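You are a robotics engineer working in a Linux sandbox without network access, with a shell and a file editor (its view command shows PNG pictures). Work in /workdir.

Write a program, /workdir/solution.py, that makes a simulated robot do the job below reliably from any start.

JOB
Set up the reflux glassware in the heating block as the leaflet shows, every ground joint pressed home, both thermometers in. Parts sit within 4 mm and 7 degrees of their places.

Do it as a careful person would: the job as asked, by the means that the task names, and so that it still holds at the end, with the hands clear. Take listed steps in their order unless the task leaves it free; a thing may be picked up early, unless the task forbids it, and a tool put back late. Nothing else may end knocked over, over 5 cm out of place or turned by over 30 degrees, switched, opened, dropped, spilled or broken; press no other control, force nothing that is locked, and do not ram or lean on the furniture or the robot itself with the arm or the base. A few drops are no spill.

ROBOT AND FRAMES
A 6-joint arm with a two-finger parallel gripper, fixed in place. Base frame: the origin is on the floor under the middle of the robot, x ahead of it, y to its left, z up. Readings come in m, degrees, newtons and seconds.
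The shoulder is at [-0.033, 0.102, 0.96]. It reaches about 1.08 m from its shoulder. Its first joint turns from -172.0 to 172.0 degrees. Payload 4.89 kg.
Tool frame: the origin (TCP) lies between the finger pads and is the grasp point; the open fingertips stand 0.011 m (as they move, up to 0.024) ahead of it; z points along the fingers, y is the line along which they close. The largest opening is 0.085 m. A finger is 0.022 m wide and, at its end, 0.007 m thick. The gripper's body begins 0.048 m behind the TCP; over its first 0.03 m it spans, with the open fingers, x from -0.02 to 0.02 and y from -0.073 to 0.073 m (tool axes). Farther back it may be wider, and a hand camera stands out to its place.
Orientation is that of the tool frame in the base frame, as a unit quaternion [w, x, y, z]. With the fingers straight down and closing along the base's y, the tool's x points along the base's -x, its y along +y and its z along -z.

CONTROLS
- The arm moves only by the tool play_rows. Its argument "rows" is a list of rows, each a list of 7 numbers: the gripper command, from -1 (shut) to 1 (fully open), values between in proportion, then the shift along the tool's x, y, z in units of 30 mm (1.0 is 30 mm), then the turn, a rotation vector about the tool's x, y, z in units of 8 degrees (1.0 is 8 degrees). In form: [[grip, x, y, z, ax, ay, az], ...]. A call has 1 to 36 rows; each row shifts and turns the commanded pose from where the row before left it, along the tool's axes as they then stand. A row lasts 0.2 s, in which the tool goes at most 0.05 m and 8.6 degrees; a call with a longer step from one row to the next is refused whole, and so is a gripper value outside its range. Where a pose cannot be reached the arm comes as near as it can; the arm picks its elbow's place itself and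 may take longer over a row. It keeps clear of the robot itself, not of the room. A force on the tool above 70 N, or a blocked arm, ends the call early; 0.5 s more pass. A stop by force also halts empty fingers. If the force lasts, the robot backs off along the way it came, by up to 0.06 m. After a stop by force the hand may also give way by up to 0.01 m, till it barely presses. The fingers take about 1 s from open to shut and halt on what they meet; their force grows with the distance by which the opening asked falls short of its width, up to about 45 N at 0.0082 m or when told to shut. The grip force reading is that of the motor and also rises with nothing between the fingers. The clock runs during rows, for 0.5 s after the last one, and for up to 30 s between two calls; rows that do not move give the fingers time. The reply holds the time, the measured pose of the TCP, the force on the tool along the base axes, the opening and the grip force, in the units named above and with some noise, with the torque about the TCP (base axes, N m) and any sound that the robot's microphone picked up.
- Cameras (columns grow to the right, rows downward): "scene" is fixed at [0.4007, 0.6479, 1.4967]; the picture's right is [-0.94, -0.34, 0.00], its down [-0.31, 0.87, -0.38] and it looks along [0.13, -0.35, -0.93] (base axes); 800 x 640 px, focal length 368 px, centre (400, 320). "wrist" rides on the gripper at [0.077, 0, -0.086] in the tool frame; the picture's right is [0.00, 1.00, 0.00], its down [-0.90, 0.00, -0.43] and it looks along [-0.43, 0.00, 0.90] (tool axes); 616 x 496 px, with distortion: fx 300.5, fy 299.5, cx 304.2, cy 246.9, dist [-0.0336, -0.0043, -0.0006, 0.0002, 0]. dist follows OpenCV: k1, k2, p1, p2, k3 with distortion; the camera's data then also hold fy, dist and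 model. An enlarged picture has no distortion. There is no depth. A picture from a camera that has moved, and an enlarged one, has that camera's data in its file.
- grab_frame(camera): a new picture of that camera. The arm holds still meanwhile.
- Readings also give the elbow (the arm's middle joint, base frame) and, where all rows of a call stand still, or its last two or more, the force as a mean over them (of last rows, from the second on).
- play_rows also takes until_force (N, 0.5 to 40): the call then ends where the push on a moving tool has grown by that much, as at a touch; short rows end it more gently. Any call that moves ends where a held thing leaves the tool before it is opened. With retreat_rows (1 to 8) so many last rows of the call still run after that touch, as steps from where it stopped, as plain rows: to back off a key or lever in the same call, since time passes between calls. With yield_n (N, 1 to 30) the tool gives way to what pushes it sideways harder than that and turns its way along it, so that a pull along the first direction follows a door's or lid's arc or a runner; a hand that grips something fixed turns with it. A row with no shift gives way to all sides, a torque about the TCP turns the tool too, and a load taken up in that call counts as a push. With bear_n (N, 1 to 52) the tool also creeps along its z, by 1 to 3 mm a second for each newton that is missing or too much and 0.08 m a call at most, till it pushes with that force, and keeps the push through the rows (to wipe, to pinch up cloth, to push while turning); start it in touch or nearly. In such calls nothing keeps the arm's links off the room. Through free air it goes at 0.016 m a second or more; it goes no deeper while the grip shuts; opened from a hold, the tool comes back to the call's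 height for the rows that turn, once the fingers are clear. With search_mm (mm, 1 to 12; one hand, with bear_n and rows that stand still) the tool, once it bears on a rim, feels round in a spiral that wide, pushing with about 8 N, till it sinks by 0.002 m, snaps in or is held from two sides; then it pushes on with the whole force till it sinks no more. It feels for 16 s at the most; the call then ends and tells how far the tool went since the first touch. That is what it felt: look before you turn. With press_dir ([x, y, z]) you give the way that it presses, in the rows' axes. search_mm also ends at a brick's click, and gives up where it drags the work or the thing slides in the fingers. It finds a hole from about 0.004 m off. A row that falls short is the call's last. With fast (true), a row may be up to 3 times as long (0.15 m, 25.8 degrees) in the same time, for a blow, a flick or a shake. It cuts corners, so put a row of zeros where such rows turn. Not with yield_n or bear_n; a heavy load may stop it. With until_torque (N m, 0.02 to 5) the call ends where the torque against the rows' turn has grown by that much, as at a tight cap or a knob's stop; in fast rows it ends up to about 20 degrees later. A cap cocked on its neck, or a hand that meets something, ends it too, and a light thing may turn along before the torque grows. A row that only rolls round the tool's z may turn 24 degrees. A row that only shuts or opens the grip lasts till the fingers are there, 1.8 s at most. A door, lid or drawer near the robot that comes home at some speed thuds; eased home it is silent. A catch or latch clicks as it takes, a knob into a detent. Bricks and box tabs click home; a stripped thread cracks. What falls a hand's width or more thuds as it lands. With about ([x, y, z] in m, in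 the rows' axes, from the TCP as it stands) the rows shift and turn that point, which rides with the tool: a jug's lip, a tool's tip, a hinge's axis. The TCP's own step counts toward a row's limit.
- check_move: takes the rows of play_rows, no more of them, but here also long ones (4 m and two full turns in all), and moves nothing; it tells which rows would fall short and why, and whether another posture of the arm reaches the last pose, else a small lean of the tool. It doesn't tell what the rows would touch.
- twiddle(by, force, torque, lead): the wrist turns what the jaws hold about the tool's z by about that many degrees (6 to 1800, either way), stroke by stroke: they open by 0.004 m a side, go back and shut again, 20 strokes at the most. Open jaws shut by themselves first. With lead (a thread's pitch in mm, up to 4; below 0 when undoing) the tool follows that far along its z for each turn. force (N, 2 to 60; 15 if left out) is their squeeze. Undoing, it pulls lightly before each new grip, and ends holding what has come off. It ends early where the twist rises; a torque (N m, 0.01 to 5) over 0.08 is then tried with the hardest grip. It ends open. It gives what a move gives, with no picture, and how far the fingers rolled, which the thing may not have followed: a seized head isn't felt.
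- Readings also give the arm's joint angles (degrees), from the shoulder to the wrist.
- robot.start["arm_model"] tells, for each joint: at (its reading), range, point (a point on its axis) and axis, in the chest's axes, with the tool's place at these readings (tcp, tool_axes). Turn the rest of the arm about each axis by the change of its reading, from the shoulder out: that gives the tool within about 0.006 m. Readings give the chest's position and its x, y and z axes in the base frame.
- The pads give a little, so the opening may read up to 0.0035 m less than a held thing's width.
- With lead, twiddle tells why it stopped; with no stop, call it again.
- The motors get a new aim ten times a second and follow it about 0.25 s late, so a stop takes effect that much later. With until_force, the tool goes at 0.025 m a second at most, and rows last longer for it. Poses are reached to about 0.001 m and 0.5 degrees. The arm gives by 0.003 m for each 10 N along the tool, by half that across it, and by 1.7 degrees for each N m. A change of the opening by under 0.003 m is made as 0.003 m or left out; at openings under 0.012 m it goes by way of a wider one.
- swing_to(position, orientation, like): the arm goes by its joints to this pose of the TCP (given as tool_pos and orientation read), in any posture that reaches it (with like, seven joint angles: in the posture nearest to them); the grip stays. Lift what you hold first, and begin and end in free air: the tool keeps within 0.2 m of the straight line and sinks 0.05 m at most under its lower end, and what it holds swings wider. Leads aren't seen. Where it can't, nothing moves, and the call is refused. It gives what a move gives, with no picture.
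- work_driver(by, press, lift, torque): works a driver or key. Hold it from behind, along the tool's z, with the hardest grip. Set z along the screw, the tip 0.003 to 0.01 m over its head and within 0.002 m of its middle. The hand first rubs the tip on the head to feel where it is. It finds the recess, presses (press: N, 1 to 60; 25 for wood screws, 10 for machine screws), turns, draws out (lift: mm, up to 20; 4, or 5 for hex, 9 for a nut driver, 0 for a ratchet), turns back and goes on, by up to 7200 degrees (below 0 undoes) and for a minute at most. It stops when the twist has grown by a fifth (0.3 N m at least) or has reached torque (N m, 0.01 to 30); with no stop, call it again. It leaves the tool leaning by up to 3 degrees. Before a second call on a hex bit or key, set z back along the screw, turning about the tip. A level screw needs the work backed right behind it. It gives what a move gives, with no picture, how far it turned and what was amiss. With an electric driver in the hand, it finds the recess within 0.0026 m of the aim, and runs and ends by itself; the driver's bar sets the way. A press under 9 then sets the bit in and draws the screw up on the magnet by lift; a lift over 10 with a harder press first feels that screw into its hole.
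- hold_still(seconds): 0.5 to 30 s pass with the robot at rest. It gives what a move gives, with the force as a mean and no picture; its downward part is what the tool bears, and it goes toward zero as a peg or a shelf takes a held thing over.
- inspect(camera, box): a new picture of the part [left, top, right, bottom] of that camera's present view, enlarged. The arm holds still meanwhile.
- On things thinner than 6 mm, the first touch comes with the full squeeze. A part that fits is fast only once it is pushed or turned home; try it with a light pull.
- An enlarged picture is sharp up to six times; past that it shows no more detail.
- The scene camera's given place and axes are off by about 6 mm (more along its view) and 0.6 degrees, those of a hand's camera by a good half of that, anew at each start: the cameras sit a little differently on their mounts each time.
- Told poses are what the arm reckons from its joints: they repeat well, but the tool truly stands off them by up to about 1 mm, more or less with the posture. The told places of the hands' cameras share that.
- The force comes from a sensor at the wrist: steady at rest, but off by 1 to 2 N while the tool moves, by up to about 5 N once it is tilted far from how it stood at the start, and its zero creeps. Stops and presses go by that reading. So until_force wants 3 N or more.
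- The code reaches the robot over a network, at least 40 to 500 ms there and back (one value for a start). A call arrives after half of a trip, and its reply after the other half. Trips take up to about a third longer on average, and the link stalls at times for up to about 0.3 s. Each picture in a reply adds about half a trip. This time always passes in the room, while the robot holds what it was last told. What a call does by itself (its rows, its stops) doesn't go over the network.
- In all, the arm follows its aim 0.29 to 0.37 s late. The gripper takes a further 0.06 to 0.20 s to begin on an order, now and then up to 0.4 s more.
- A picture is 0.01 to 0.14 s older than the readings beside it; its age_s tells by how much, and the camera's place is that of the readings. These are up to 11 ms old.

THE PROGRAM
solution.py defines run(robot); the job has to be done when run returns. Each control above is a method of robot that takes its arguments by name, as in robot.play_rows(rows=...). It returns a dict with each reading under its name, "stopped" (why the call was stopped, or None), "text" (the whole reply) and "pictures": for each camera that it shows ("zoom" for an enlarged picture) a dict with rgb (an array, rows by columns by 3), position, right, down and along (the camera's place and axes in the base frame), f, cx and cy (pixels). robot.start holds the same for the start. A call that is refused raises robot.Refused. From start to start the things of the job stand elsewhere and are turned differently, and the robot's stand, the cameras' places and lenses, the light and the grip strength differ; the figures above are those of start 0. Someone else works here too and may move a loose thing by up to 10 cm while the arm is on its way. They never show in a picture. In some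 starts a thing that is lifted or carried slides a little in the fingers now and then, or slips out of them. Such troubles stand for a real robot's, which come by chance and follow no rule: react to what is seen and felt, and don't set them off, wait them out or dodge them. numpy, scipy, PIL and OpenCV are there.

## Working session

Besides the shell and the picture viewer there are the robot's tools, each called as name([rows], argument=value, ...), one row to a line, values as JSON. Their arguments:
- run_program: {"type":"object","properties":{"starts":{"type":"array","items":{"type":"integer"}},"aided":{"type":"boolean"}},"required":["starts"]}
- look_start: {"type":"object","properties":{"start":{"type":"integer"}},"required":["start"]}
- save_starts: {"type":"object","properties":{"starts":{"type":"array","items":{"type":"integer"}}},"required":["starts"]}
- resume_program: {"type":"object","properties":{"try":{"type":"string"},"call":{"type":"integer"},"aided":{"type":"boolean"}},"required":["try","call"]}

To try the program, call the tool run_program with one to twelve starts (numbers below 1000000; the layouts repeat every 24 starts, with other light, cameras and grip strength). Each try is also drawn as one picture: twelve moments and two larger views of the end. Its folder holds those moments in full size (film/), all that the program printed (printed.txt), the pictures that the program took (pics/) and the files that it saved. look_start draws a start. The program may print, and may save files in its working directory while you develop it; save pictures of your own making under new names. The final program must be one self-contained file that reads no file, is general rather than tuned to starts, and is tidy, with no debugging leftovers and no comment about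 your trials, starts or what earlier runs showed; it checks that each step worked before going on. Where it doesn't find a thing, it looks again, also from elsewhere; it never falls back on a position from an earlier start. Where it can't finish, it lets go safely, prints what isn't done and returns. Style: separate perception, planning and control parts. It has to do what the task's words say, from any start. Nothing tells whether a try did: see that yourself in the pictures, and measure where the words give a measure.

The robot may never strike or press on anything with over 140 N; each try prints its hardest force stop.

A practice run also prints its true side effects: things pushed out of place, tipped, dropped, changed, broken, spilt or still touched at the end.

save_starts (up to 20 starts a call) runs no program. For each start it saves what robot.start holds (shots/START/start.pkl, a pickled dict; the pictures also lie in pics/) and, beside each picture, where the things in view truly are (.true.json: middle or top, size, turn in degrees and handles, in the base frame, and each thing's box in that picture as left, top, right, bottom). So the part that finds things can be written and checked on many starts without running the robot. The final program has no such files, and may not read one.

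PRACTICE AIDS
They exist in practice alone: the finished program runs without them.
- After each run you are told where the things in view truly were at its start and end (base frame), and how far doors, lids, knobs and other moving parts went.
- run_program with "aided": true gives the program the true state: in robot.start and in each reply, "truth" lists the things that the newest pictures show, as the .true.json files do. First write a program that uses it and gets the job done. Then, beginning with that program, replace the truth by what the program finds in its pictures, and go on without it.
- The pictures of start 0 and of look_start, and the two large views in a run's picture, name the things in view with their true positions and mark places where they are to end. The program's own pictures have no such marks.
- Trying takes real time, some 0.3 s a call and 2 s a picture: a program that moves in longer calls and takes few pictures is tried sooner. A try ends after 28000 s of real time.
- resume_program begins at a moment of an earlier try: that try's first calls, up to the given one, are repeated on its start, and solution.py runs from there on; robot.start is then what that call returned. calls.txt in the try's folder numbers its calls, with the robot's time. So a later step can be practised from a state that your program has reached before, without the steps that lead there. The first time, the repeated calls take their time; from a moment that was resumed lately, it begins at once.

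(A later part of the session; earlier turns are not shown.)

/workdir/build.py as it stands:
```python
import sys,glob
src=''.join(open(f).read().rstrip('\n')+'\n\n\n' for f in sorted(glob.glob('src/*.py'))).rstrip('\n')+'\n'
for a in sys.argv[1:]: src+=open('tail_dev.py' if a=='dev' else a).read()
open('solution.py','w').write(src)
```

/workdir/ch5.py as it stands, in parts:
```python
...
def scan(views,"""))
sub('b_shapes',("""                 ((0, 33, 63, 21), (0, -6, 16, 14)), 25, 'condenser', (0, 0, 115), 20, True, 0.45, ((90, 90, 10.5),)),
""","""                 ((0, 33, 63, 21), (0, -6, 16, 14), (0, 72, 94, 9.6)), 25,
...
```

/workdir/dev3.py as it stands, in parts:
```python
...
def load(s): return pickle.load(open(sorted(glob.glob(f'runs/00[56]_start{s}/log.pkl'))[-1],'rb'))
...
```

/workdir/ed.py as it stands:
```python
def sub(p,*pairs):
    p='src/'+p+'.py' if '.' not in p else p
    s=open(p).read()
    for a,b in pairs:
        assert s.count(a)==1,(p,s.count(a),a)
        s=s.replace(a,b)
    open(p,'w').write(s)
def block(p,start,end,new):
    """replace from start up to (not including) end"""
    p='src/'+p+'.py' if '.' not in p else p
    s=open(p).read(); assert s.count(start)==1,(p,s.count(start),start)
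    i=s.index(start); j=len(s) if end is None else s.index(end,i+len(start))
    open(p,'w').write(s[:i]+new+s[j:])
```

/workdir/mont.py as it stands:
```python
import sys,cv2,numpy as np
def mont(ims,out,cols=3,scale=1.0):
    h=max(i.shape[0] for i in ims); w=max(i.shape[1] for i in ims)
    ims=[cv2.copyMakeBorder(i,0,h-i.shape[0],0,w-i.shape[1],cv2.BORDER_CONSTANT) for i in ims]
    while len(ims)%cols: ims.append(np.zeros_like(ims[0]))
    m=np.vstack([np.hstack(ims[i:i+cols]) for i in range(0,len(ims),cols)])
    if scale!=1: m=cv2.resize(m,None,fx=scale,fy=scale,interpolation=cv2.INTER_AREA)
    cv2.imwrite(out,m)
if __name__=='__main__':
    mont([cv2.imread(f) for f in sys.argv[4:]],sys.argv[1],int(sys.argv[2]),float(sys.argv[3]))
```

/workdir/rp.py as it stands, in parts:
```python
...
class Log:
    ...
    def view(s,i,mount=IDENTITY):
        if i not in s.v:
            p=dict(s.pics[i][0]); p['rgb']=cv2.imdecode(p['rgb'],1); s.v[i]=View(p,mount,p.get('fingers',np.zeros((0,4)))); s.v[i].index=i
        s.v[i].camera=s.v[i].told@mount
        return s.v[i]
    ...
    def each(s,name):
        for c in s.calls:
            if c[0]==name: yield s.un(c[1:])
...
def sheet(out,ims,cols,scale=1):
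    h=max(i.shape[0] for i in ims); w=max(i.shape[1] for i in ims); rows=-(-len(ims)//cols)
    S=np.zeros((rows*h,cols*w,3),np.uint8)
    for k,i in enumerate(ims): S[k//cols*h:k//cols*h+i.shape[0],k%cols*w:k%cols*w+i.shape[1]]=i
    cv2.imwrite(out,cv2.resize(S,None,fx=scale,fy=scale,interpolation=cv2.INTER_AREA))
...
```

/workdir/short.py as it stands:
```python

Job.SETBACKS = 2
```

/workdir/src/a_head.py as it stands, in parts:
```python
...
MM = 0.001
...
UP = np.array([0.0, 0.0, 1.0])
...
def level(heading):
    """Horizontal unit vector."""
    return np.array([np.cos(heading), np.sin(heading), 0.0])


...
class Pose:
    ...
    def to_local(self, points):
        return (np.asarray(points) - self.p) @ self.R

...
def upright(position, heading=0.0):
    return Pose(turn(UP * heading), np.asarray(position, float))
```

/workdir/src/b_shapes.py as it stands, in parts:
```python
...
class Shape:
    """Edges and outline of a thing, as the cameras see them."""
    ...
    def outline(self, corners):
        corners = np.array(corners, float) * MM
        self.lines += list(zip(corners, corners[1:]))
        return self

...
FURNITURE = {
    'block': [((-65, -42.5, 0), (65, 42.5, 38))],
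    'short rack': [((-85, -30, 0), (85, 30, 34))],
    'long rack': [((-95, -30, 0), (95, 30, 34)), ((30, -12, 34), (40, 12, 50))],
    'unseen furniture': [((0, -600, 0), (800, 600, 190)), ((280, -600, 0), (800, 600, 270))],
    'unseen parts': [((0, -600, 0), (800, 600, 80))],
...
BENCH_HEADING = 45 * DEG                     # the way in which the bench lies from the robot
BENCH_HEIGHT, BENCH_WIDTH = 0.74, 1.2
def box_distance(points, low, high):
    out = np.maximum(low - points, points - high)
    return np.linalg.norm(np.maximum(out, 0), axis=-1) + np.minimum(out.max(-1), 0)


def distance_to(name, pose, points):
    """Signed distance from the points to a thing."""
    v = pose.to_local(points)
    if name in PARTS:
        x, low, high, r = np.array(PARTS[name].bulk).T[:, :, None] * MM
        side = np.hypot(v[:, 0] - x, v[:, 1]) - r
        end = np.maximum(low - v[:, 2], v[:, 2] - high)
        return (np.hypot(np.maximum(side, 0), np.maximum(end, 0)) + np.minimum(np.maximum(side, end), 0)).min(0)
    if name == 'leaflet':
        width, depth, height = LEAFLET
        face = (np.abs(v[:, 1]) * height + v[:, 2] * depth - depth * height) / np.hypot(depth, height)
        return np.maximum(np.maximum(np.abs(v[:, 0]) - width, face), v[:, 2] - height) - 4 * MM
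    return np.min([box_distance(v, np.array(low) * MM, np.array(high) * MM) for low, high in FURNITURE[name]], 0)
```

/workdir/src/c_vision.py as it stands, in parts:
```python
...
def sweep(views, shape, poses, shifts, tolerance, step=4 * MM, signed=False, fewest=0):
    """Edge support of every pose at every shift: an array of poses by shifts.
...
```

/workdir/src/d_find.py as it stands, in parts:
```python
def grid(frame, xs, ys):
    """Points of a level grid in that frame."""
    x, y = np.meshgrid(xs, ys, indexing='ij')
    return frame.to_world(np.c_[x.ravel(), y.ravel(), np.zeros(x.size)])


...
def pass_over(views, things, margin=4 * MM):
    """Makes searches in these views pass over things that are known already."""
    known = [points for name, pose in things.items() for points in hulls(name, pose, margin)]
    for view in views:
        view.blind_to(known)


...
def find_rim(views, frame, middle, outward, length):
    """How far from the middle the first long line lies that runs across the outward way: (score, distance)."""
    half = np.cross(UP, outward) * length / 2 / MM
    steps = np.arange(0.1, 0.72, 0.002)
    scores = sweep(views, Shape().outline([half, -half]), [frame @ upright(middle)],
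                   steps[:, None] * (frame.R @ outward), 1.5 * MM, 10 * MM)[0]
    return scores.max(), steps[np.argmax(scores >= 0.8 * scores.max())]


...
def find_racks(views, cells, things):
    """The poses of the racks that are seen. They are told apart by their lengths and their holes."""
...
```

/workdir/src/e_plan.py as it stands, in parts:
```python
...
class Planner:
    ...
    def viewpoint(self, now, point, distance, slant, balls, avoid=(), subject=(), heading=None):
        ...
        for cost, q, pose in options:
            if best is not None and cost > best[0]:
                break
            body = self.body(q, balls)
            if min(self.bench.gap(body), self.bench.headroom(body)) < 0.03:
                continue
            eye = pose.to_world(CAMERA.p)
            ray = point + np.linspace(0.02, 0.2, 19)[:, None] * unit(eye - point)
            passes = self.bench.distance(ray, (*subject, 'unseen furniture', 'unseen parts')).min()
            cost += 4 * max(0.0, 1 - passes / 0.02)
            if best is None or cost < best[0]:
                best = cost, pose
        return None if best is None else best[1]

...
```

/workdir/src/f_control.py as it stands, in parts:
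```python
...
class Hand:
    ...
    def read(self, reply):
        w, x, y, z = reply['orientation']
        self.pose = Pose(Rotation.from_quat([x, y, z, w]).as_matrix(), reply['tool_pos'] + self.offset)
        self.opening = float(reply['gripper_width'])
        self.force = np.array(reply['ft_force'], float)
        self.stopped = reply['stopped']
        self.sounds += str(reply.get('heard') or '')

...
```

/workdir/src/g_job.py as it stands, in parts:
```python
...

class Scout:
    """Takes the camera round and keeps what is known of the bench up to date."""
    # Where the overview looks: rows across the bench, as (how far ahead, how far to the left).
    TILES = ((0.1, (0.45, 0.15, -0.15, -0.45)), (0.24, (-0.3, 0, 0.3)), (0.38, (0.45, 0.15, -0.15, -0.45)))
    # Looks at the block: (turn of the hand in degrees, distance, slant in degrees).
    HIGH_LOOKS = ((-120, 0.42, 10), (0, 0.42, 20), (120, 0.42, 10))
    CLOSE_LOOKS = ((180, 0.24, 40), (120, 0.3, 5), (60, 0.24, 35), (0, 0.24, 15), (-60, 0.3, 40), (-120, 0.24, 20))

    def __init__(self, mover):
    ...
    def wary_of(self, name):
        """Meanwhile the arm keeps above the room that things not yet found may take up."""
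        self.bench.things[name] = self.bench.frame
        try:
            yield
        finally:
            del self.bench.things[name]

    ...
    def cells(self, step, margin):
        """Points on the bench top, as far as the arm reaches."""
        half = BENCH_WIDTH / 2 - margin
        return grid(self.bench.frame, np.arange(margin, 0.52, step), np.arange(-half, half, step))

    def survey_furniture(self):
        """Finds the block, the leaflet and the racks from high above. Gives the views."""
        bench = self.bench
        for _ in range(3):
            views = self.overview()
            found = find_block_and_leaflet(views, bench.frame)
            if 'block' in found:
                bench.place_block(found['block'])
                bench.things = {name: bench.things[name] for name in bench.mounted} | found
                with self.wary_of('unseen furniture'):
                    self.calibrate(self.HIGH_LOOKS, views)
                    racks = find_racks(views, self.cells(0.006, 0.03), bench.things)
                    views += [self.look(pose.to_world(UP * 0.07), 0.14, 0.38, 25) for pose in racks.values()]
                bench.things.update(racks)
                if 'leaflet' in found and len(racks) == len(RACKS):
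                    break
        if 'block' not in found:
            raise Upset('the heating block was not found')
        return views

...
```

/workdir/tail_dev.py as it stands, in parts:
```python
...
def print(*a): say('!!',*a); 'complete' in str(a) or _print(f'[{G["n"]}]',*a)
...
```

```bash
cd /workdir && cut -c1-190 runs/041_start44/verbose.txt | head -90; echo; cut -c1-190 runs/041_start46/verbose.txt | sed -n '1,24p;60,100p'
```

```text
[ 22 p11 ]    find_block_and_leaflet ['leaflet', 'block'] 8.0s
[ 22 p11 ]    place_block err [ 1.7 -1.7  0.2] tilt 0.0/0 yaw 70.0/70.0 0.0s
[ 29 p14 ]    calibrate [-0.2 -0.4  0.5] [ 0.1 -0.1  0. ] z 0.7398 err [ 0.8 -1.  -0.1] tilt 0.0/0 yaw 70.0/70.0 0.92 0.91 0.92 0.7s
[ 29 p14 ]    place_block err [ 0.8 -1.  -0.1] tilt 0.0/0 yaw 70.0/70.0 0.0s
[ 29 p14 ]    find_racks {} 0.3s
[ 51 p25 ]    find_block_and_leaflet ['leaflet', 'block'] 10.0s
[ 51 p25 ]    place_block err [ 0.8 -1.3 -0. ] tilt 0.0/0 yaw 70.0/70.0 0.0s
[ 58 p28 ]    calibrate [-0.3 -0.3  1.2] [ 0.1 -0.1  0.2] z 0.7392 err [ 0.9 -1.2 -0.6] tilt 0.0/0 yaw 69.8/70.0 0.92 0.91 0.92 0.7s
[ 58 p28 ]    place_block err [ 0.9 -1.2 -0.6] tilt 0.0/0 yaw 69.8/70.0 0.0s
[ 58 p28 ]    find_racks {} 0.3s
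[ 80 p39 ]    find_block_and_leaflet ['leaflet', 'block'] 11.6s
[ 80 p39 ]    place_block err [ 1.1 -1.5 -0.6] tilt 0.0/0 yaw 70.1/70.0 0.0s
[ 86 p42 ]    calibrate [-0.5  0.2  0.8] [ 0.2 -0.1  0.2] z 0.7398 err [ 0.7 -1.2 -0.1] tilt 0.0/0 yaw 69.9/70.0 0.93 0.92 0.92 0.7s
[ 86 p42 ]    place_block err [ 0.7 -1.2 -0.1] tilt 0.0/0 yaw 69.9/70.0 0.0s
[ 86 p42 ]    find_racks {} 0.2s
[ 99 p48 ]    calibrate [-0.1 -0.9  0.9] [ 0.  -0.2  0. ] z 0.7394 err [ 0.9 -0.8 -0.5] tilt 0.0/0 yaw 70.0/70.0 0.95 0.94 0.94 0.90 0.95 0.95 1.4s
[ 99 p48 ]    place_block err [ 0.9 -0.8 -0.5] tilt 0.0/0 yaw 70.0/70.0 0.0s
[ 99 p48 ]    unknown_spots 14 0.5s
[127 p62 ]    find_on_bench vial 0.82 0.73 0.72 0.54 err [-2.1 -0.7 -0.5] tilt 0.0/0 11.4s
[127 p62 ]    find_on_bench dial 0.57 0.53 0.52 0.52 err [-727.6  394.9  -10.7] tilt 91.6/44 24.3s
[127 p62 ]    find_on_bench head 1.03 0.56 0.41 0.39 err [ 0.3 -1.1  0. ] tilt 90.0/90 yaw -179.8/-180.0 30.4s
[127 p62 ]    find_on_bench adapter 1.07 0.46 0.42 0.23 err [ 0.7 -0.8 -0.4] tilt 90.0/90 1.8s
[127 p62 ]    find_on_bench stem 0.77 0.76 0.76 0.76 err [-408.3  743.3  -85.9] tilt 88.3/2 10.1s
[127 p62 ]    find_on_bench condenser 0.99 0.28 0.21 0.17 err [  1.   -0.5 -14. ] tilt 180.0/0 3.1s
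[127 p62 ]    find_on_bench tube 0.82 0.81 0.55 0.48 err [ 0.3 -1.1  0. ] tilt 90.0/90 6.5s
[127 p62 ]    unknown_spots 14 0.5s
[155 p76 ]    find_on_bench dial 0.52 0.50 0.48 0.46 err [-492.4  566.9  -10.7] tilt 91.6/44 28.9s
[155 p76 ] == vial clock 370 cpu 187 rss 469
[157 p77 ]    find_on_bench vial 0.92 0.51 0.28 0.23 err [ 0.4 -0.3 -0.5] tilt 0.0/0 0.3s
[159 p78 ]    refine vial 0.90 err [ 0.4 -0.2 -0.5] tilt 0.0/0 0.2s
[159 p78 ]    grasp_to_mount vial cost 0.0 lean 0 open 14 2.5s
[162 p79 ]    still_there vial True 0.88 0.1s
[164 p79 ]    close_on [-0.3 -0.5  0.3] w 28.0 F [ 0.  -0.5  0.7] 0.0s
[168 p80 ]    place_block err [ 0.8 -0.7 -0.5] tilt 0.0/0 yaw 70.0/70.0 0.0s
[168 p80 ]    regard_carrier vial 0.85 0.86 0.1s
[170 p82 ]    find_in_hand vial d [-0.6  0.3  0.2] [ 0.2 -0.2  0. ] prior err [ 0.4 -0.2 -0.7] tilt 0.2/0 post err [ 0.3 -0.7 -0.4] tilt 0.3/0 0.5s
[175 p82 ]    move touch(4) to seat [ 0.1 -0.1  0.3] F [-0.2 -0.5  0.4] w 28.0 0.0s
[184 p86 ]    place_block err [ 1.  -0.9 -0.5] tilt 0.0/0 yaw 70.0/70.0 0.0s
[184 p86 ]    find_stack lean [-0.3  0. ] yaw 20.0 vial err [ 0.7 -0.9 -0.4] tilt 0.3/0 0.2s
[184 p86 ]    find_in_seat vial 0.95 proud 0.0 err [ 0.7 -0.9 -0.4] tilt 0.3/0 0.0s
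[184 p86 ] == dial clock 464 cpu 194 rss 469
[186 p87 ]    find_on_bench dial 0.41 0.39 0.30 0.28 err [-501.7  574.4  -10.7] tilt 91.6/44 0.4s
[188 p88 ]    find_on_bench dial 0.30 0.30 0.20 0.16 err [-494.8  581.5  -10.7] tilt 91.6/44 0.7s
[188 p88 ]    refine dial 0.28 err [-495.5  580.8  -10.7] tilt 91.6/44 0.1s
[188 p88 ]    refine dial 0.22 err [-499.1  579.2  -17.4] tilt 77.0/44 0.1s
[190 p89 ]    unknown_spots 4 0.1s
[206 p97 ]    find_on_bench dial 0.58 0.55 0.54 0.54 err [-710.8  369.7  -17.4] tilt 77.0/44 8.7s
[208 p98 ]    find_on_bench dial 0.54 0.35 0.29 0.29 err [-722.9  363.2  -10.7] tilt 91.6/44 0.2s
[210 p99 ]    find_on_bench dial 0.42 0.30 0.23 0.17 err [-709.1  349.2  -10.7] tilt 91.6/44 0.7s
[210 p99 ]    refine dial 0.41 err [-709.3  349.5  -10.7] tilt 91.6/44 0.1s
[212 p100]    unknown_spots 6 0.1s
[236 p112]    find_on_bench dial 0.55 0.53 0.43 0.42 err [-692.2  387.5  -17.4] tilt 77.0/44 14.9s
[238 p113]    find_on_bench dial 0.33 0.27 0.26 0.21 err [-713.7  371.8  -17.4] tilt 77.0/44 0.4s
[240 p114]    find_on_bench dial 0.37 0.32 0.26 0.22 err [-343.2  270.2  -17.4] tilt 77.0/44 0.2s
[242 p115]    find_on_bench dial 0.23 0.22 0.21 0.20 err [-350.5  285.3  -10.7] tilt 91.6/44 0.4s
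[242 p115]    refine dial 0.36 err [-351.6  284.2   -6.8] tilt 96.4/44 0.0s
[242 p115]    refine dial 0.24 err [-373.3  289.9  -10.7] tilt 91.6/44 0.0s
[242 p115]    refine dial 0.17 err [-369.   285.4  -17.4] tilt 77.0/44 0.0s
[242 p115]    refine dial 0.15 err [-348.1  282.5  -17.4] tilt 77.0/44 0.0s
[244 p116]    find_on_bench dial 0.44 0.38 0.37 0.28 err [-519.2  562.3    9.5] tilt 180.0/44 0.2s
[246 p117]    find_on_bench dial 0.26 0.26 0.21 0.19 err [-507.2  561.2  -17.4] tilt 77.0/44 0.4s
[246 p117]    refine dial 0.12 err [-507.9  562.2  -17.4] tilt 77.0/44 0.1s
[246 p117]    refine dial 0.10 err [-503.   558.3  -10.7] tilt 91.6/44 0.0s
[246 p117]    refine dial -0.00 err [-518.7  562.8    9.5] tilt 180.0/44 0.0s
[268 p128]    unknown_spots 11 0.5s
[300 p144]    find_on_bench dial 0.44 0.41 0.38 0.35 err [-498.2  581.4  -17.5] tilt 77.0/44 37.9s
[302 p145]    find_on_bench dial 0.47 0.46 0.37 0.35 err [-502.6  575.   -10.7] tilt 91.6/44 0.5s
[304 p146]    find_on_bench dial 0.34 0.30 0.22 0.18 err [-495.   582.4  -10.7] tilt 91.6/44 0.9s
[304 p146]    refine dial 0.31 err [-495.8  581.8  -10.7] tilt 91.6/44 0.1s
[304 p146]    refine dial 0.23 err [-499.1  579.3  -17.5] tilt 77.0/44 0.1s
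[306 p147]    find_on_bench dial 0.39 0.31 0.31 0.30 err [-725.4  359.1  -10.7] tilt 91.6/44 0.5s
[308 p148]    find_on_bench dial 0.29 0.23 0.17 0.17 err [-728.1  355.8  -17.5] tilt 77.0/44 1.2s
[308 p148]    refine dial 0.30 err [-728.1  355.8  -17.5] tilt 77.0/44 0.1s
[308 p148] !! Setback with the dial thermometer: it was not found.
[330 p159]    find_block_and_leaflet ['leaflet', 'block'] 9.8s
[330 p159]    place_block err [ 1.2 -1.2 -0.5] tilt 0.0/0 yaw 70.1/70.0 0.0s
[336 p162]    calibrate [-0.2 -0.3  0.5] [ 0.1 -0.1 -0.1] z 0.7399 err [ 0.7 -1.2  0.1] tilt 0.0/0 yaw 70.1/70.0 0.89 0.87 0.88 0.6s
[336 p162]    place_block err [ 0.7 -1.2  0.1] tilt 0.0/0 yaw 70.1/70.0 0.0s
[336 p162]    find_racks {} 0.3s
[358 p173]    find_block_and_leaflet ['leaflet', 'block'] 11.4s
[358 p173]    place_block err [ 0.9 -1.3  0.1] tilt 0.0/0 yaw 70.1/70.0 0.0s
[365 p176]    calibrate [-0.2 -0.5  0.8] [ 0.1 -0.1  0.1] z 0.7396 err [ 0.9 -1.2 -0.2] tilt 0.0/0 yaw 70.0/70.0 0.90 0.87 0.88 0.7s
[365 p176]    place_block err [ 0.9 -1.2 -0.2] tilt 0.0/0 yaw 70.0/70.0 0.0s
[365 p176]    find_racks {} 0.3s
[387 p187]    find_block_and_leaflet ['leaflet', 'block'] 7.8s
[387 p187]    place_block err [ 0.9 -1.  -0.2] tilt 0.0/0 yaw 70.2/70.0 0.0s
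[394 p190]    calibrate [-0.8  0.5  1.1] [ 0.2  0.  -0.1] z 0.7395 err [ 0.9 -1.2 -0.3] tilt 0.0/0 yaw 70.2/70.0 0.89 0.87 0.88 0.8s
[394 p190]    place_block err [ 0.9 -1.2 -0.3] tilt 0.0/0 yaw 70.2/70.0 0.0s
[394 p190]    find_racks {} 0.3s
[407 p196]    calibrate [-0.7  0.1  0.8] [ 0.2 -0.  -0.1] z 0.7397 err [ 0.8 -1.  -0.2] tilt 0.0/0 yaw 70.1/70.0 0.80 0.91 0.88 0.88 0.88 0.91 1.4s

[ 22 p11 ]    find_block_and_leaflet ['leaflet', 'block'] 8.4s
[ 22 p11 ]    place_block err [-0.4  2.8  0.1] tilt 0.0/0 yaw -125.9/-126.0 0.0s
[ 28 p14 ]    calibrate [ 0.4 -5.   4.6] [-0.6  0.4  0.1] z 0.7386 err [ 3.   1.1 -1.2] tilt 0.0/0 yaw -126.3/-126.0 0.94 0.91 0.95 0.7s
[ 28 p14 ]    place_block err [ 3.   1.1 -1.2] tilt 0.0/0 yaw -126.3/-126.0 0.0s
[ 28 p14 ]    find_racks {} 0.3s
[ 50 p25 ]    find_block_and_leaflet ['leaflet', 'block'] 8.6s
[ 50 p25 ]    place_block err [ 2.8  1.  -1.2] tilt 0.0/0 yaw -125.8/-126.0 0.0s
[ 56 p28 ]    calibrate [ 0.  -4.6  5.4] [-0.6  0.5  0. ] z 0.7381 err [ 3.3  1.2 -1.7] tilt 0.0/0 yaw -126.2/-126.0 0.92 0.93 0.95 0.7s
[ 56 p28 ]    place_block err [ 3.3  1.2 -1.7] tilt 0.0/0 yaw -126.2/-126.0 0.0s
[ 56 p28 ]    find_racks {} 0.3s
[ 78 p39 ]    find_block_and_leaflet ['leaflet', 'block'] 12.3s
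[ 78 p39 ]    place_block err [ 4.3  0.6 -1.8] tilt 0.0/0 yaw -126.0/-126.0 0.0s
[ 84 p42 ]    calibrate [-0.  -4.5  4.5] [-0.6  0.5  0.1] z 0.7387 err [ 3.   1.3 -1.2] tilt 0.0/0 yaw -126.3/-126.0 0.93 0.90 0.95 0.7s
[ 84 p42 ]    place_block err [ 3.   1.3 -1.2] tilt 0.0/0 yaw -126.3/-126.0 0.0s
[ 84 p42 ]    find_racks {} 0.3s
[ 97 p48 ]    calibrate [2.7 2.6 3.8] [ 0.6 -0.1  0.1] z 0.7406 err [1.5 0.5 0.7] tilt 0.0/0 yaw -126.5/-126.0 0.97 0.94 0.95 0.96 0.96 0.97 1.3s
[ 97 p48 ]    place_block err [1.5 0.5 0.7] tilt 0.0/0 yaw -126.5/-126.0 0.0s
[ 97 p48 ]    unknown_spots 14 0.5s
[125 p62 ]    find_on_bench vial 1.01 0.87 0.71 0.70 err [1.  1.5 0.7] tilt 0.0/0 8.9s
[125 p62 ]    find_on_bench dial 1.00 0.81 0.77 0.73 err [1.7 0.1 0.5] tilt 91.6/92 21.9s
[125 p62 ]    find_on_bench head 1.08 0.63 0.57 0.56 err [1.3 1.2 1.2] tilt 90.0/90 yaw 45.4/46.0 30.3s
[125 p62 ]    find_on_bench adapter 0.92 0.63 0.59 0.48 err [1.3 1.9 0.8] tilt 90.0/90 2.3s
[125 p62 ]    find_on_bench stem 0.94 0.88 0.87 0.84 err [-396.   790.3  -84.7] tilt 88.3/2 12.7s
[125 p62 ]    find_on_bench condenser 1.04 0.36 0.28 0.25 err [ -0.3   0.9 -12.8] tilt 180.0/0 3.3s
[196 p85 ]    move touch(3) to seat [-368.4  262.6  -58.8] F [ 0.1 -0.5 -1.5] w 18.8 0.0s
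[201 p86 ]    find_on_bench head 1.27 0.53 0.45 0.38 err [-0.1  2.2  1.2] tilt 90.0/90 yaw -25.0/-24.0 0.6s
[203 p87 ]    refine head 1.17 err [0.2 1.6 1.1] tilt 90.0/90 yaw -25.2/-24.0 0.2s
[203 p87 ]    grasp_to_mount head cost 1.9 lean 45 open 14 0.6s
[207 p88 ]    still_there head True 1.30 0.1s
[209 p88 ]    close_on [-0.1  0.2  0.3] w 18.8 F [-0.5  1.1  2.3] 0.0s
[213 p89 ]    find_stack lean [-0.1 -0.6] yaw -0.0 vial err [ 0.9 -0.4  1.4] tilt 0.6/0 0.1s
[213 p89 ]    regard_carrier head 0.74 0.73 0.2s
[215 p91 ]    find_in_hand head d [0.3 0.3 3. ] [-0.3  0.8  0.3] prior err [ 0.6  0.4 -2. ] tilt 0.3/1 yaw -146.4/-150.0 post err [0.4 0.8 1.1] tilt 0.7/1 yaw -146.9/-150.0 1.6s
[222 p91 ]    move touch(4) to seat [-0.4 -0.2  1.3] F [-2.7  0.3  2.7] w 18.8 0.0s
[223 p91 ]    heard snap
[224 p91 ]    move touch(17) to seat [ 0.1  0.1 -0.2] F [-2.6 -0.3  1.3] w 18.8 0.0s
[233 p95 ]    place_block err [1.2 0.  0.7] tilt 0.0/0 yaw -126.3/-126.0 0.0s
[233 p95 ]    find_stack lean [-0.  -0.2] yaw -23.8 head err [1.2 1.3 1.4] tilt 0.2/0 yaw -150.1/-150.0 0.9s
[233 p95 ]    find_in_seat head 1.39 proud -0.1 err [1.2 1.3 1.4] tilt 0.2/0 yaw -150.1/-150.0 0.1s
[237 p95 ]    close_on [-0.   0.7 -0.2] w 17.9 F [ 0.  -0.3  0.8] 0.0s
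[240 p95 ]    turn_stack 23.8 True 0.5s
[245 p97 ]    place_block err [1.4 0.  0.7] tilt 0.0/0 yaw -126.7/-126.0 0.0s
[245 p97 ]    find_stack lean [ 0.  -0.4] yaw -0.6 head err [0.8 0.1 1.7] tilt 0.4/0 yaw -127.3/-126.0 0.3s
[245 p97 ] == adapter clock 605 cpu 182 rss 425
[247 p98 ]    find_on_bench adapter 1.10 0.66 0.51 err [1.4 1.4 0.8] tilt 90.0/90 0.3s
[249 p99 ]    refine adapter 1.14 err [0.3 1.  0.9] tilt 90.0/90 0.1s
[249 p99 ]    grasp_to_mount adapter cost 0.5 lean 38 open 14 0.8s
[252 p100]    still_there adapter True 0.62 0.1s
[253 p100]    move touch(5)  F [-1.7  0.9  0.8] w 36.4 0.0s
[254 p100] !! Setback with the thermometer adapter: the fingers met something on their way in.
[259 p102]    place_block err [1.  0.3 0.7] tilt 0.0/0 yaw -126.6/-126.0 0.0s
[259 p102]    find_stack lean [-0.  -0.3] yaw -0.3 head err [0.5 0.  2. ] tilt 0.3/0 yaw -126.9/-126.0 0.3s
[259 p102] == adapter clock 640 cpu 186 rss 425
[261 p103]    find_on_bench adapter 1.13 0.70 0.56 err [1.4 1.5 0.8] tilt 90.0/90 0.2s
[263 p104]    refine adapter 1.16 err [1.4 1.5 0.8] tilt 90.0/90 0.1s
[263 p104]    grasp_to_mount adapter cost 1.5 lean 60 open 14 0.8s
[266 p105]    still_there adapter False 0.01 0.1s
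[266 p105] !! Setback with the thermometer adapter: it has been moved.
[269 p106] !! Not done: the thermometer adapter is not mounted; the stem thermometer is not mounted; the air condenser is not mounted; the drying tube is not mounted.
[269 p106] !! snaps 1 END mounted 3 clock 663 cpu 189 rss 427
```

View /workdir/runs/041_start44/film.png

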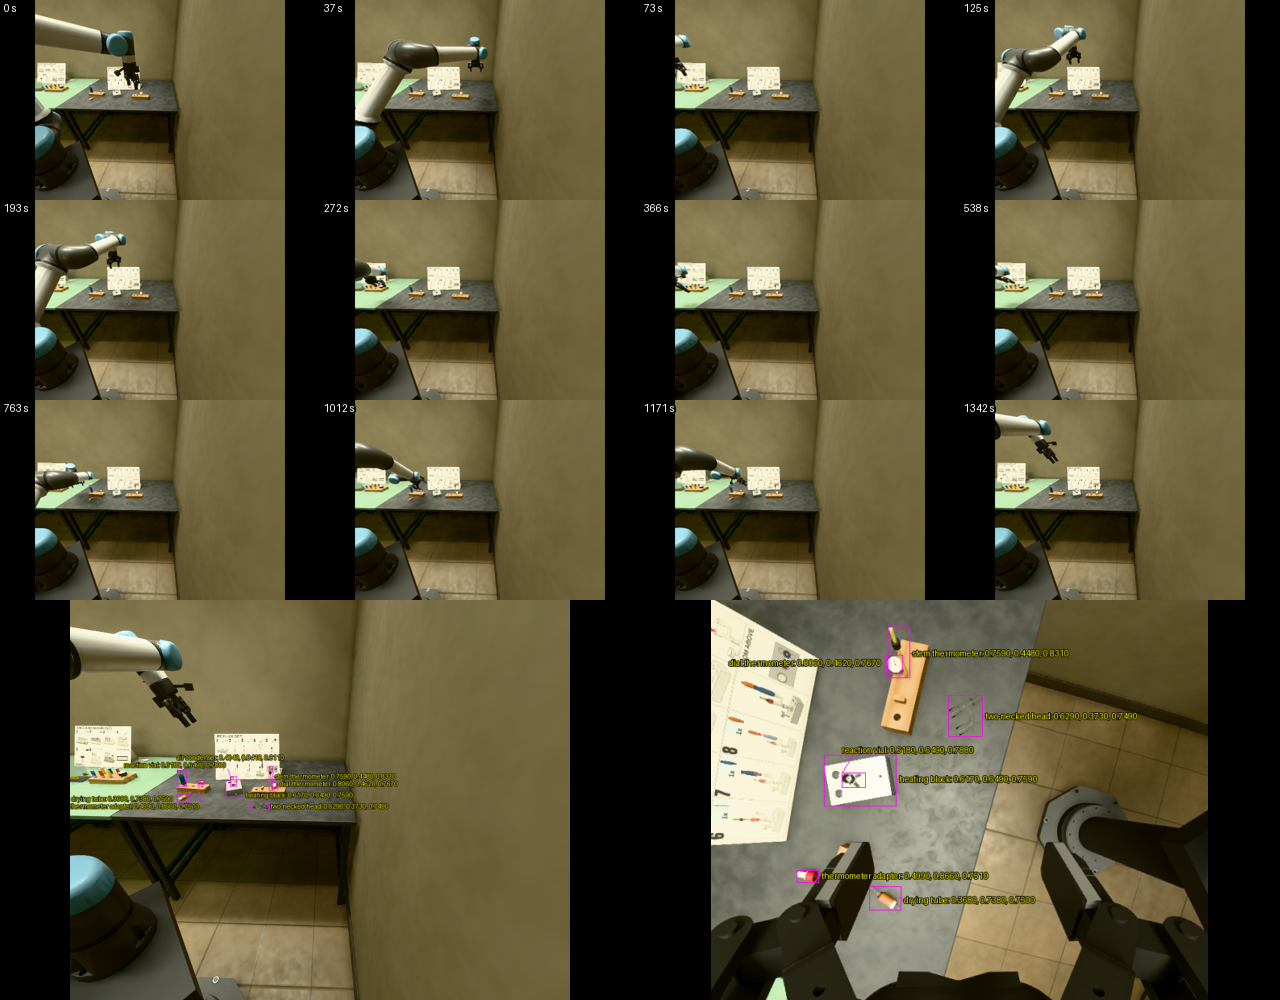

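```bash
cd /workdir && python - <<'EOF'
from ed import *
sub('b_shapes',("""    'unseen furniture': [""","""}
# Boxes in the bench's frame that enclose whatever may stand on it.
UNSEEN = {
    'unseen furniture': ["""),
("""    return np.min([box_distance(v, np.array(low) * MM, np.array(high) * MM) for low, high in FURNITURE[name]], 0)
""","""    return np.min([box_distance(v, *np.array(box) * MM) for box in (FURNITURE | UNSEEN)[name]], 0)
"""))
sub('g_job',("""                    racks = find_racks(views, self.cells(0.006, 0.03), bench.things)
                    views +=""","""                racks = find_racks(views, self.cells(0.006, 0.03), bench.things)
                with self.wary_of('unseen furniture'):
                    views +="""),
("(*subject, 'unseen furniture', 'unseen parts')","(*subject, *UNSEEN)") if 0 else ("class Scout","class Scout"))
sub('e_plan',("(*subject, 'unseen furniture', 'unseen parts')","(*subject, *UNSEEN)"))
EOF
python build.py dev short.py; sed -n '/^# Boxes (low/,$p' src/b_shapes.py; python - <<'EOF'
exec(open('rp.py').read())
F0=upright(UP * BENCH_HEIGHT + 0.55 * level(BENCH_HEADING), BENCH_HEADING)
out=[]
for f in sorted(glob.glob('runs/0[234]*/log.pkl')):
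    try: pics,calls=pickle.load(open(f,'rb'))
    except Exception as e: continue
    c=[c for c in calls if c[0]=='bench']
    if c: out.append((int(f.split('start')[1].split('/')[0])%24,f.split('/')[1],np.round(F0.to_local(c[0][2][2])[:2]/MM)))
for o in sorted(out,key=lambda o:o[0]): print(o[0],o[1],o[2],end=' | ')
EOF
```

```text
# Boxes (low corner, high corner) that enclose the furniture of the bench; the long rack has a peg.
FURNITURE = {
    'block': [((-65, -42.5, 0), (65, 42.5, 38))],
    'short rack': [((-85, -30, 0), (85, 30, 34))],
    'long rack': [((-95, -30, 0), (95, 30, 34)), ((30, -12, 34), (40, 12, 50))],
}
# Boxes in the bench's frame that enclose whatever may stand on it.
UNSEEN = {
    'unseen furniture': [((0, -600, 0), (800, 600, 190)), ((280, -600, 0), (800, 600, 270))],
    'unseen parts': [((0, -600, 0), (800, 600, 80))],
}
LEAFLET = np.array([210, 96, 265]) * MM      # half its width, half its depth and its height; a tent
BENCH_HEADING = 45 * DEG                     # the way in which the bench lies from the robot
BENCH_HEIGHT, BENCH_WIDTH = 0.74, 1.2


def box_distance(points, low, high):
    out = np.maximum(low - points, points - high)
    return np.linalg.norm(np.maximum(out, 0), axis=-1) + np.minimum(out.max(-1), 0)


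def distance_to(name, pose, points):
    """Signed distance from the points to a thing."""
    v = pose.to_local(points)
    if name in PARTS:
        x, low, high, r = np.array(PARTS[name].bulk).T[:, :, None] * MM
        side = np.hypot(v[:, 0] - x, v[:, 1]) - r
        end = np.maximum(low - v[:, 2], v[:, 2] - high)
        return (np.hypot(np.maximum(side, 0), np.maximum(end, 0)) + np.minimum(np.maximum(side, end), 0)).min(0)
    if name == 'leaflet':
        width, depth, height = LEAFLET
        face = (np.abs(v[:, 1]) * height + v[:, 2] * depth - depth * height) / np.hypot(depth, height)
        return np.maximum(np.maximum(np.abs(v[:, 0]) - width, face), v[:, 2] - height) - 4 * MM
    return np.min([box_distance(v, *np.array(box) * MM) for box in (FURNITURE | UNSEEN)[name]], 0)
0 021_start0 [  8. -82.] | 0 023_start24 [ 12. -84.] | 0 024_start48 [  6. -84.] | 0 027_start48 [  6. -84.] | 0 033_start96 [  8. -74.] | 1 021_start1 [ 62. -86.] | 1 023_start25 [ 62. -84.] | 1 024_start49 [ 58. -82.] | 1 027_start49 [ 58. -82.] | 1 033_start97 [ 60. -86.] | 2 021_start2 [  14. -186.] | 2 023_start26 [   6. -182.] | 2 024_start50 [  12. -182.] | 2 029_start74 [   6. -182.] | 2 033_start98 [  10. -186.] | 3 020_start3 [   2. -132.] | 3 023_start27 [   6. -132.] | 3 029_start51 [   8. -136.] | 3 030_start51 [   8. -136.] | 3 033_start99 [  10. -136.] | 4 021_start4 [  8. -84.] | 4 024_start28 [ 12. -86.] | 4 029_start52 [ 12. -80.] | 4 034_start100 [ 12. -90.] | 5 021_start5 [ -38. -234.] | 5 023_start5 [ -38. -234.] | 5 027_start29 [ -40. -232.] | 5 034_start101 [ -48. -228.] | 5 036_start101 [ -42. -236.] | 6 021_start6 [  56. -234.] | 6 024_start30 [  58. -238.] | 6 029_start54 [  54. -230.] | 6 034_start102 [  60. -236.] | 7 022_start7 [  58. -184.] | 7 027_start31 [  58.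 -184.] | 7 034_start103 [  54. -182.] | 8 022_start8 [  14. -134.] | 8 030_start32 [   8. -134.] | 8 035_start104 [  10. -134.] | 9 022_start9 [ 60. -32.] | 9 030_start33 [ 62. -30.] | 9 035_start105 [ 58. -34.] | 10 022_start10 [ 62. -88.] | 10 023_start10 [ 62. -88.] | 10 024_start34 [ 60. -86.] | 10 035_start106 [ 58. -84.] | 11 022_start11 [  10. -230.] | 11 024_start35 [  12. -238.] | 11 036_start107 [  10. -234.] | 12 032_start108 [-40. -82.] | 12 032_start12 [-46. -78.] | 13 032_start133 [   8. -182.] | 14 036_start110 [  58. -184.] | 15 036_start111 [  60. -134.] | 16 032_start160 [  16. -138.] | 20 040_start44 [ 58. -84.] | 20 041_start44 [58. -0.] | 22 040_start22 [  10. -234.] | 22 041_start46 [10.  0.] | 
```

```bash
cd /workdir && cat > e27.py <<'EOF'
exec(open('rp.py').read())
F0=upright(UP * BENCH_HEIGHT + 0.55 * level(BENCH_HEADING), BENCH_HEADING)
for run in sys.argv[1:]:
  L=Log(run)
  mount=[r for a,k,r in L.each('calibrate')][0][0]
  for a,k,r in L.each('find_block_and_leaflet'):
    views=[L.view(v.index,mount) for v in a[0]]
    things=dict(r); cells=grid(F0,np.arange(0.03,0.52,0.006),np.arange(-.57,.57,0.006))
    racks=find_racks(views,cells,things)
    for th in (things,things|racks):
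        pass_over(views,th,10*MM)
        print(views[0].index,list(racks),[np.round(find_rim(views,F0,[0.27,0,0],np.array([0,s,0]),0.4),3) for s in (1,-1)],np.round(find_rim(views, F0, [0.25, 0, 0], np.array([-1, 0, 0]), 0.9),3))
    if views[0].index==28: sheet('o.png',[v.rgb[...,::-1] for v in views],4,0.6)
EOF
python e27.py 041_start46 040_start22
```

```text
0 ['short rack', 'long rack'] [array([0.94, 0.36]), array([0.08, 0.55])] [0.79 0.24]
0 ['short rack', 'long rack'] [array([0.94, 0.36]), array([0.04, 0.2 ])] [0.79 0.24]
14 ['short rack', 'long rack'] [array([0.84, 0.37]), array([0.06, 0.25])] [0.68 0.24]
14 ['short rack', 'long rack'] [array([0.84, 0.37]), array([0.05, 0.25])] [0.68 0.24]
28 ['short rack', 'long rack'] [array([0.13, 0.36]), array([0.09, 0.17])] [0.58 0.24]
28 ['short rack', 'long rack'] [array([0.13, 0.36]), array([0.09, 0.17])] [0.58 0.24]
0 ['short rack', 'long rack'] [array([0.87, 0.37]), array([0.13, 0.55])] [0.81 0.24]
0 ['short rack', 'long rack'] [array([0.87, 0.37]), array([0.03, 0.27])] [0.81 0.24]
102 ['short rack', 'long rack'] [array([0.72, 0.37]), array([0.1 , 0.32])] [0.5  0.24]
102 ['short rack', 'long rack'] [array([0.72, 0.37]), array([0.03, 0.41])] [0.5  0.24]
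```

View /workdir/o.png

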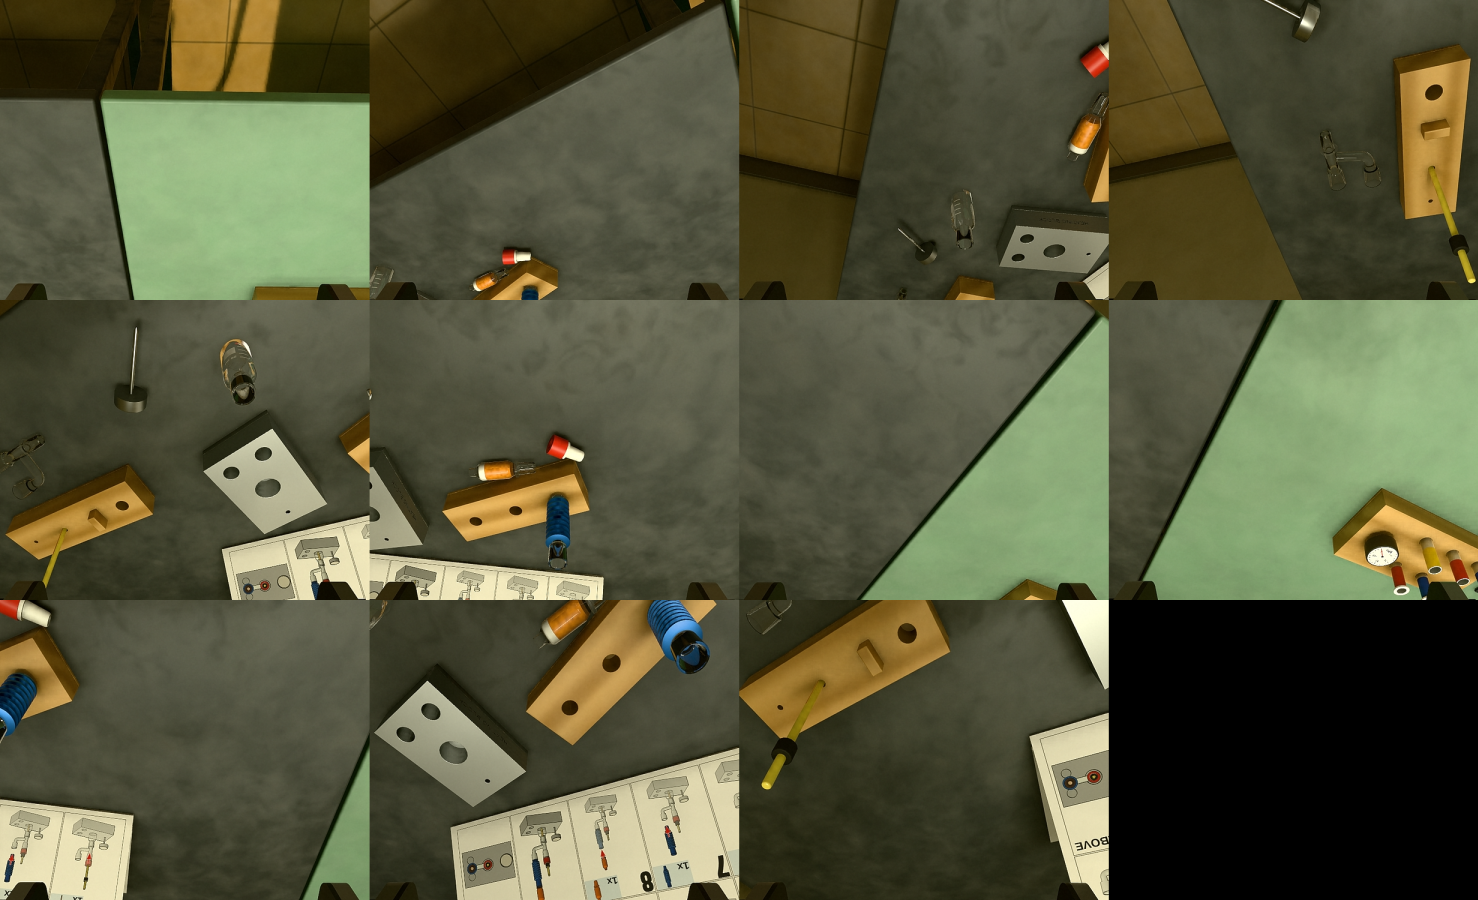

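```bash
cd /workdir && python - <<'EOF'
from ed import *
sub('d_find',("""    scores = sweep(views, Shape().outline([half, -half]), [frame @ upright(middle)],
                   steps[:, None] * (frame.R @ outward), 1.5 * MM, 10 * MM)[0]
""","""    poses = [frame @ upright(middle + outward * step) for step in steps]
    scores = sweep(views, Shape().outline([half, -half]), poses, np.zeros((1, 3)), 1.5 * MM, 10 * MM)[:, 0]
"""))
EOF
time python e27.py 041_start46 041_start44 036_start101; python build.py dev short.py
```

```text
0 ['short rack', 'long rack'] [array([0.94, 0.36]), array([0.12, 0.55])] [0.82 0.24]
0 ['short rack', 'long rack'] [array([0.94, 0.36]), array([0.06, 0.45])] [0.82 0.24]
14 ['short rack', 'long rack'] [array([0.92, 0.37]), array([0.06, 0.25])] [0.75 0.24]
14 ['short rack', 'long rack'] [array([0.92, 0.37]), array([0.05, 0.25])] [0.75 0.24]
28 ['short rack', 'long rack'] [array([0.95, 0.37]), array([0.13, 0.17])] [0.69 0.24]
28 ['short rack', 'long rack'] [array([0.95, 0.37]), array([0.11, 0.17])] [0.69 0.24]
0 ['short rack', 'long rack'] [array([0.86, 0.52]), array([0.1 , 0.18])] [0.86 0.19]
0 ['short rack', 'long rack'] [array([0.86, 0.52]), array([0.04, 0.26])] [0.86 0.19]
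14 ['short rack', 'long rack'] [array([0.87, 0.52]), array([0.13, 0.18])] [0.67 0.19]
14 ['short rack', 'long rack'] [array([0.87, 0.52]), array([0.02, 0.17])] [0.67 0.19]
28 ['short rack', 'long rack'] [array([0.86, 0.52]), array([0.11, 0.67])] [0.53 0.19]
28 ['short rack', 'long rack'] [array([0.86, 0.52]), array([0.11, 0.67])] [0.53 0.19]
148 ['short rack', 'long rack'] [array([0.87, 0.52]), array([0.32, 0.67])] [0.73 0.19]
148 ['short rack', 'long rack'] [array([0.87, 0.52]), array([0.32, 0.67])] [0.73 0.19]
162 ['short rack', 'long rack'] [array([0.87, 0.52]), array([0.08, 0.1 ])] [0.55 0.19]
162 ['short rack', 'long rack'] [array([0.87, 0.52]), array([0.07, 0.67])] [0.55 0.19]
176 ['short rack', 'long rack'] [array([0.87, 0.52]), array([0.09, 0.1 ])] [0.84 0.19]
176 ['short rack', 'long rack'] [array([0.87, 0.52]), array([0.05, 0.68])] [0.84 0.19]
0 ['short rack', 'long rack'] [array([0.88, 0.36]), array([0.15, 0.57])] [0.65 0.29]
0 ['short rack', 'long rack'] [array([0.88, 0.36]), array([0.08, 0.26])] [0.65 0.29]
real	2m9.390s
user	2m1.357s
sys	0m0.946s
```

run_program(starts=[44,46], aided=true)

```text
start 44: the program ran to its end; ended at 989 s after 431 calls; force stops 0; side effects: none; picture: runs/042_start44/film.png
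truly, at the start (base frame, m): heating block middle [0.617, 0.649, 0.759], turned 70.0 degrees; reaction vial middle [0.517, 0.444, 0.78], turned 110.0 degrees; stem thermometer middle [0.798, 0.383, 0.831], turned -48.0 degrees; dial thermometer middle [0.818, 0.434, 0.767], turned -107.0 degrees; two-necked head middle [0.629, 0.373, 0.749], turned -180.0 degrees; thermometer adapter middle [0.499, 0.866, 0.751], turned 51.0 degrees; air condenser middle [0.404, 0.841, 0.811], turned -50.0 degrees; drying tube middle [0.368, 0.738, 0.75], turned -154.0 degrees
truly, at the end (base frame, m): heating block middle [0.617, 0.649, 0.759], turned 70.0 degrees; reaction vial middle [0.618, 0.649, 0.788], turned 30.0 degrees; stem thermometer middle [0.619, 0.652, 0.862], turned 22.0 degrees; dial thermometer middle [0.6, 0.603, 0.785], turned -120.0 degrees; two-necked head middle [0.626, 0.671, 0.849], turned 70.0 degrees; thermometer adapter middle [0.619, 0.652, 0.885], turned -100.0 degrees; air condenser middle [0.633, 0.693, 0.927], turned -58.0 degrees; drying tube middle [0.634, 0.695, 1.004], turned 180.0 degrees
[140] Setback with the dial thermometer: its hole in the heating block was not found.
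[431] snaps 4 END mounted 7 clock 988 cpu 239 rss 536

start 46: the program ran to its end; ended at 818 s after 345 calls; force stops 0; side effects: none; picture: runs/042_start46/film.png
truly, at the start (base frame, m): heating block middle [0.734, 0.435, 0.759], turned -126.0 degrees; reaction vial middle [0.617, 0.354, 0.78], turned -61.0 degrees; stem thermometer middle [0.873, 0.213, 0.831], turned -46.0 degrees; dial thermometer middle [0.649, 0.264, 0.757], turned 95.0 degrees; two-necked head middle [0.802, 0.166, 0.749], turned 46.0 degrees; thermometer adapter middle [0.51, 0.55, 0.751], turned 110.0 degrees; air condenser middle [0.554, 0.582, 0.811], turned -24.0 degrees; drying tube middle [0.583, 0.518, 0.75], turned -38.0 degrees; glassware stand middle [0.604, 0.559, 0.757], turned -24.0 degrees
truly, at the end (base frame, m): heating block middle [0.734, 0.435, 0.759], turned -126.0 degrees; reaction vial middle [0.733, 0.434, 0.788], turned 6.0 degrees; stem thermometer middle [0.732, 0.433, 0.862], turned -168.0 degrees; dial thermometer middle [0.76, 0.473, 0.785], turned 142.0 degrees; two-necked head middle [0.72, 0.416, 0.849], turned -128.0 degrees; thermometer adapter middle [0.732, 0.432, 0.885], turned 173.0 degrees; air condenser middle [0.706, 0.398, 0.927], turned -151.0 degrees; drying tube middle [0.705, 0.396, 1.004], turned 161.0 degrees
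[345] snaps 4 END mounted 7 clock 818 cpu 180 rss 504
```

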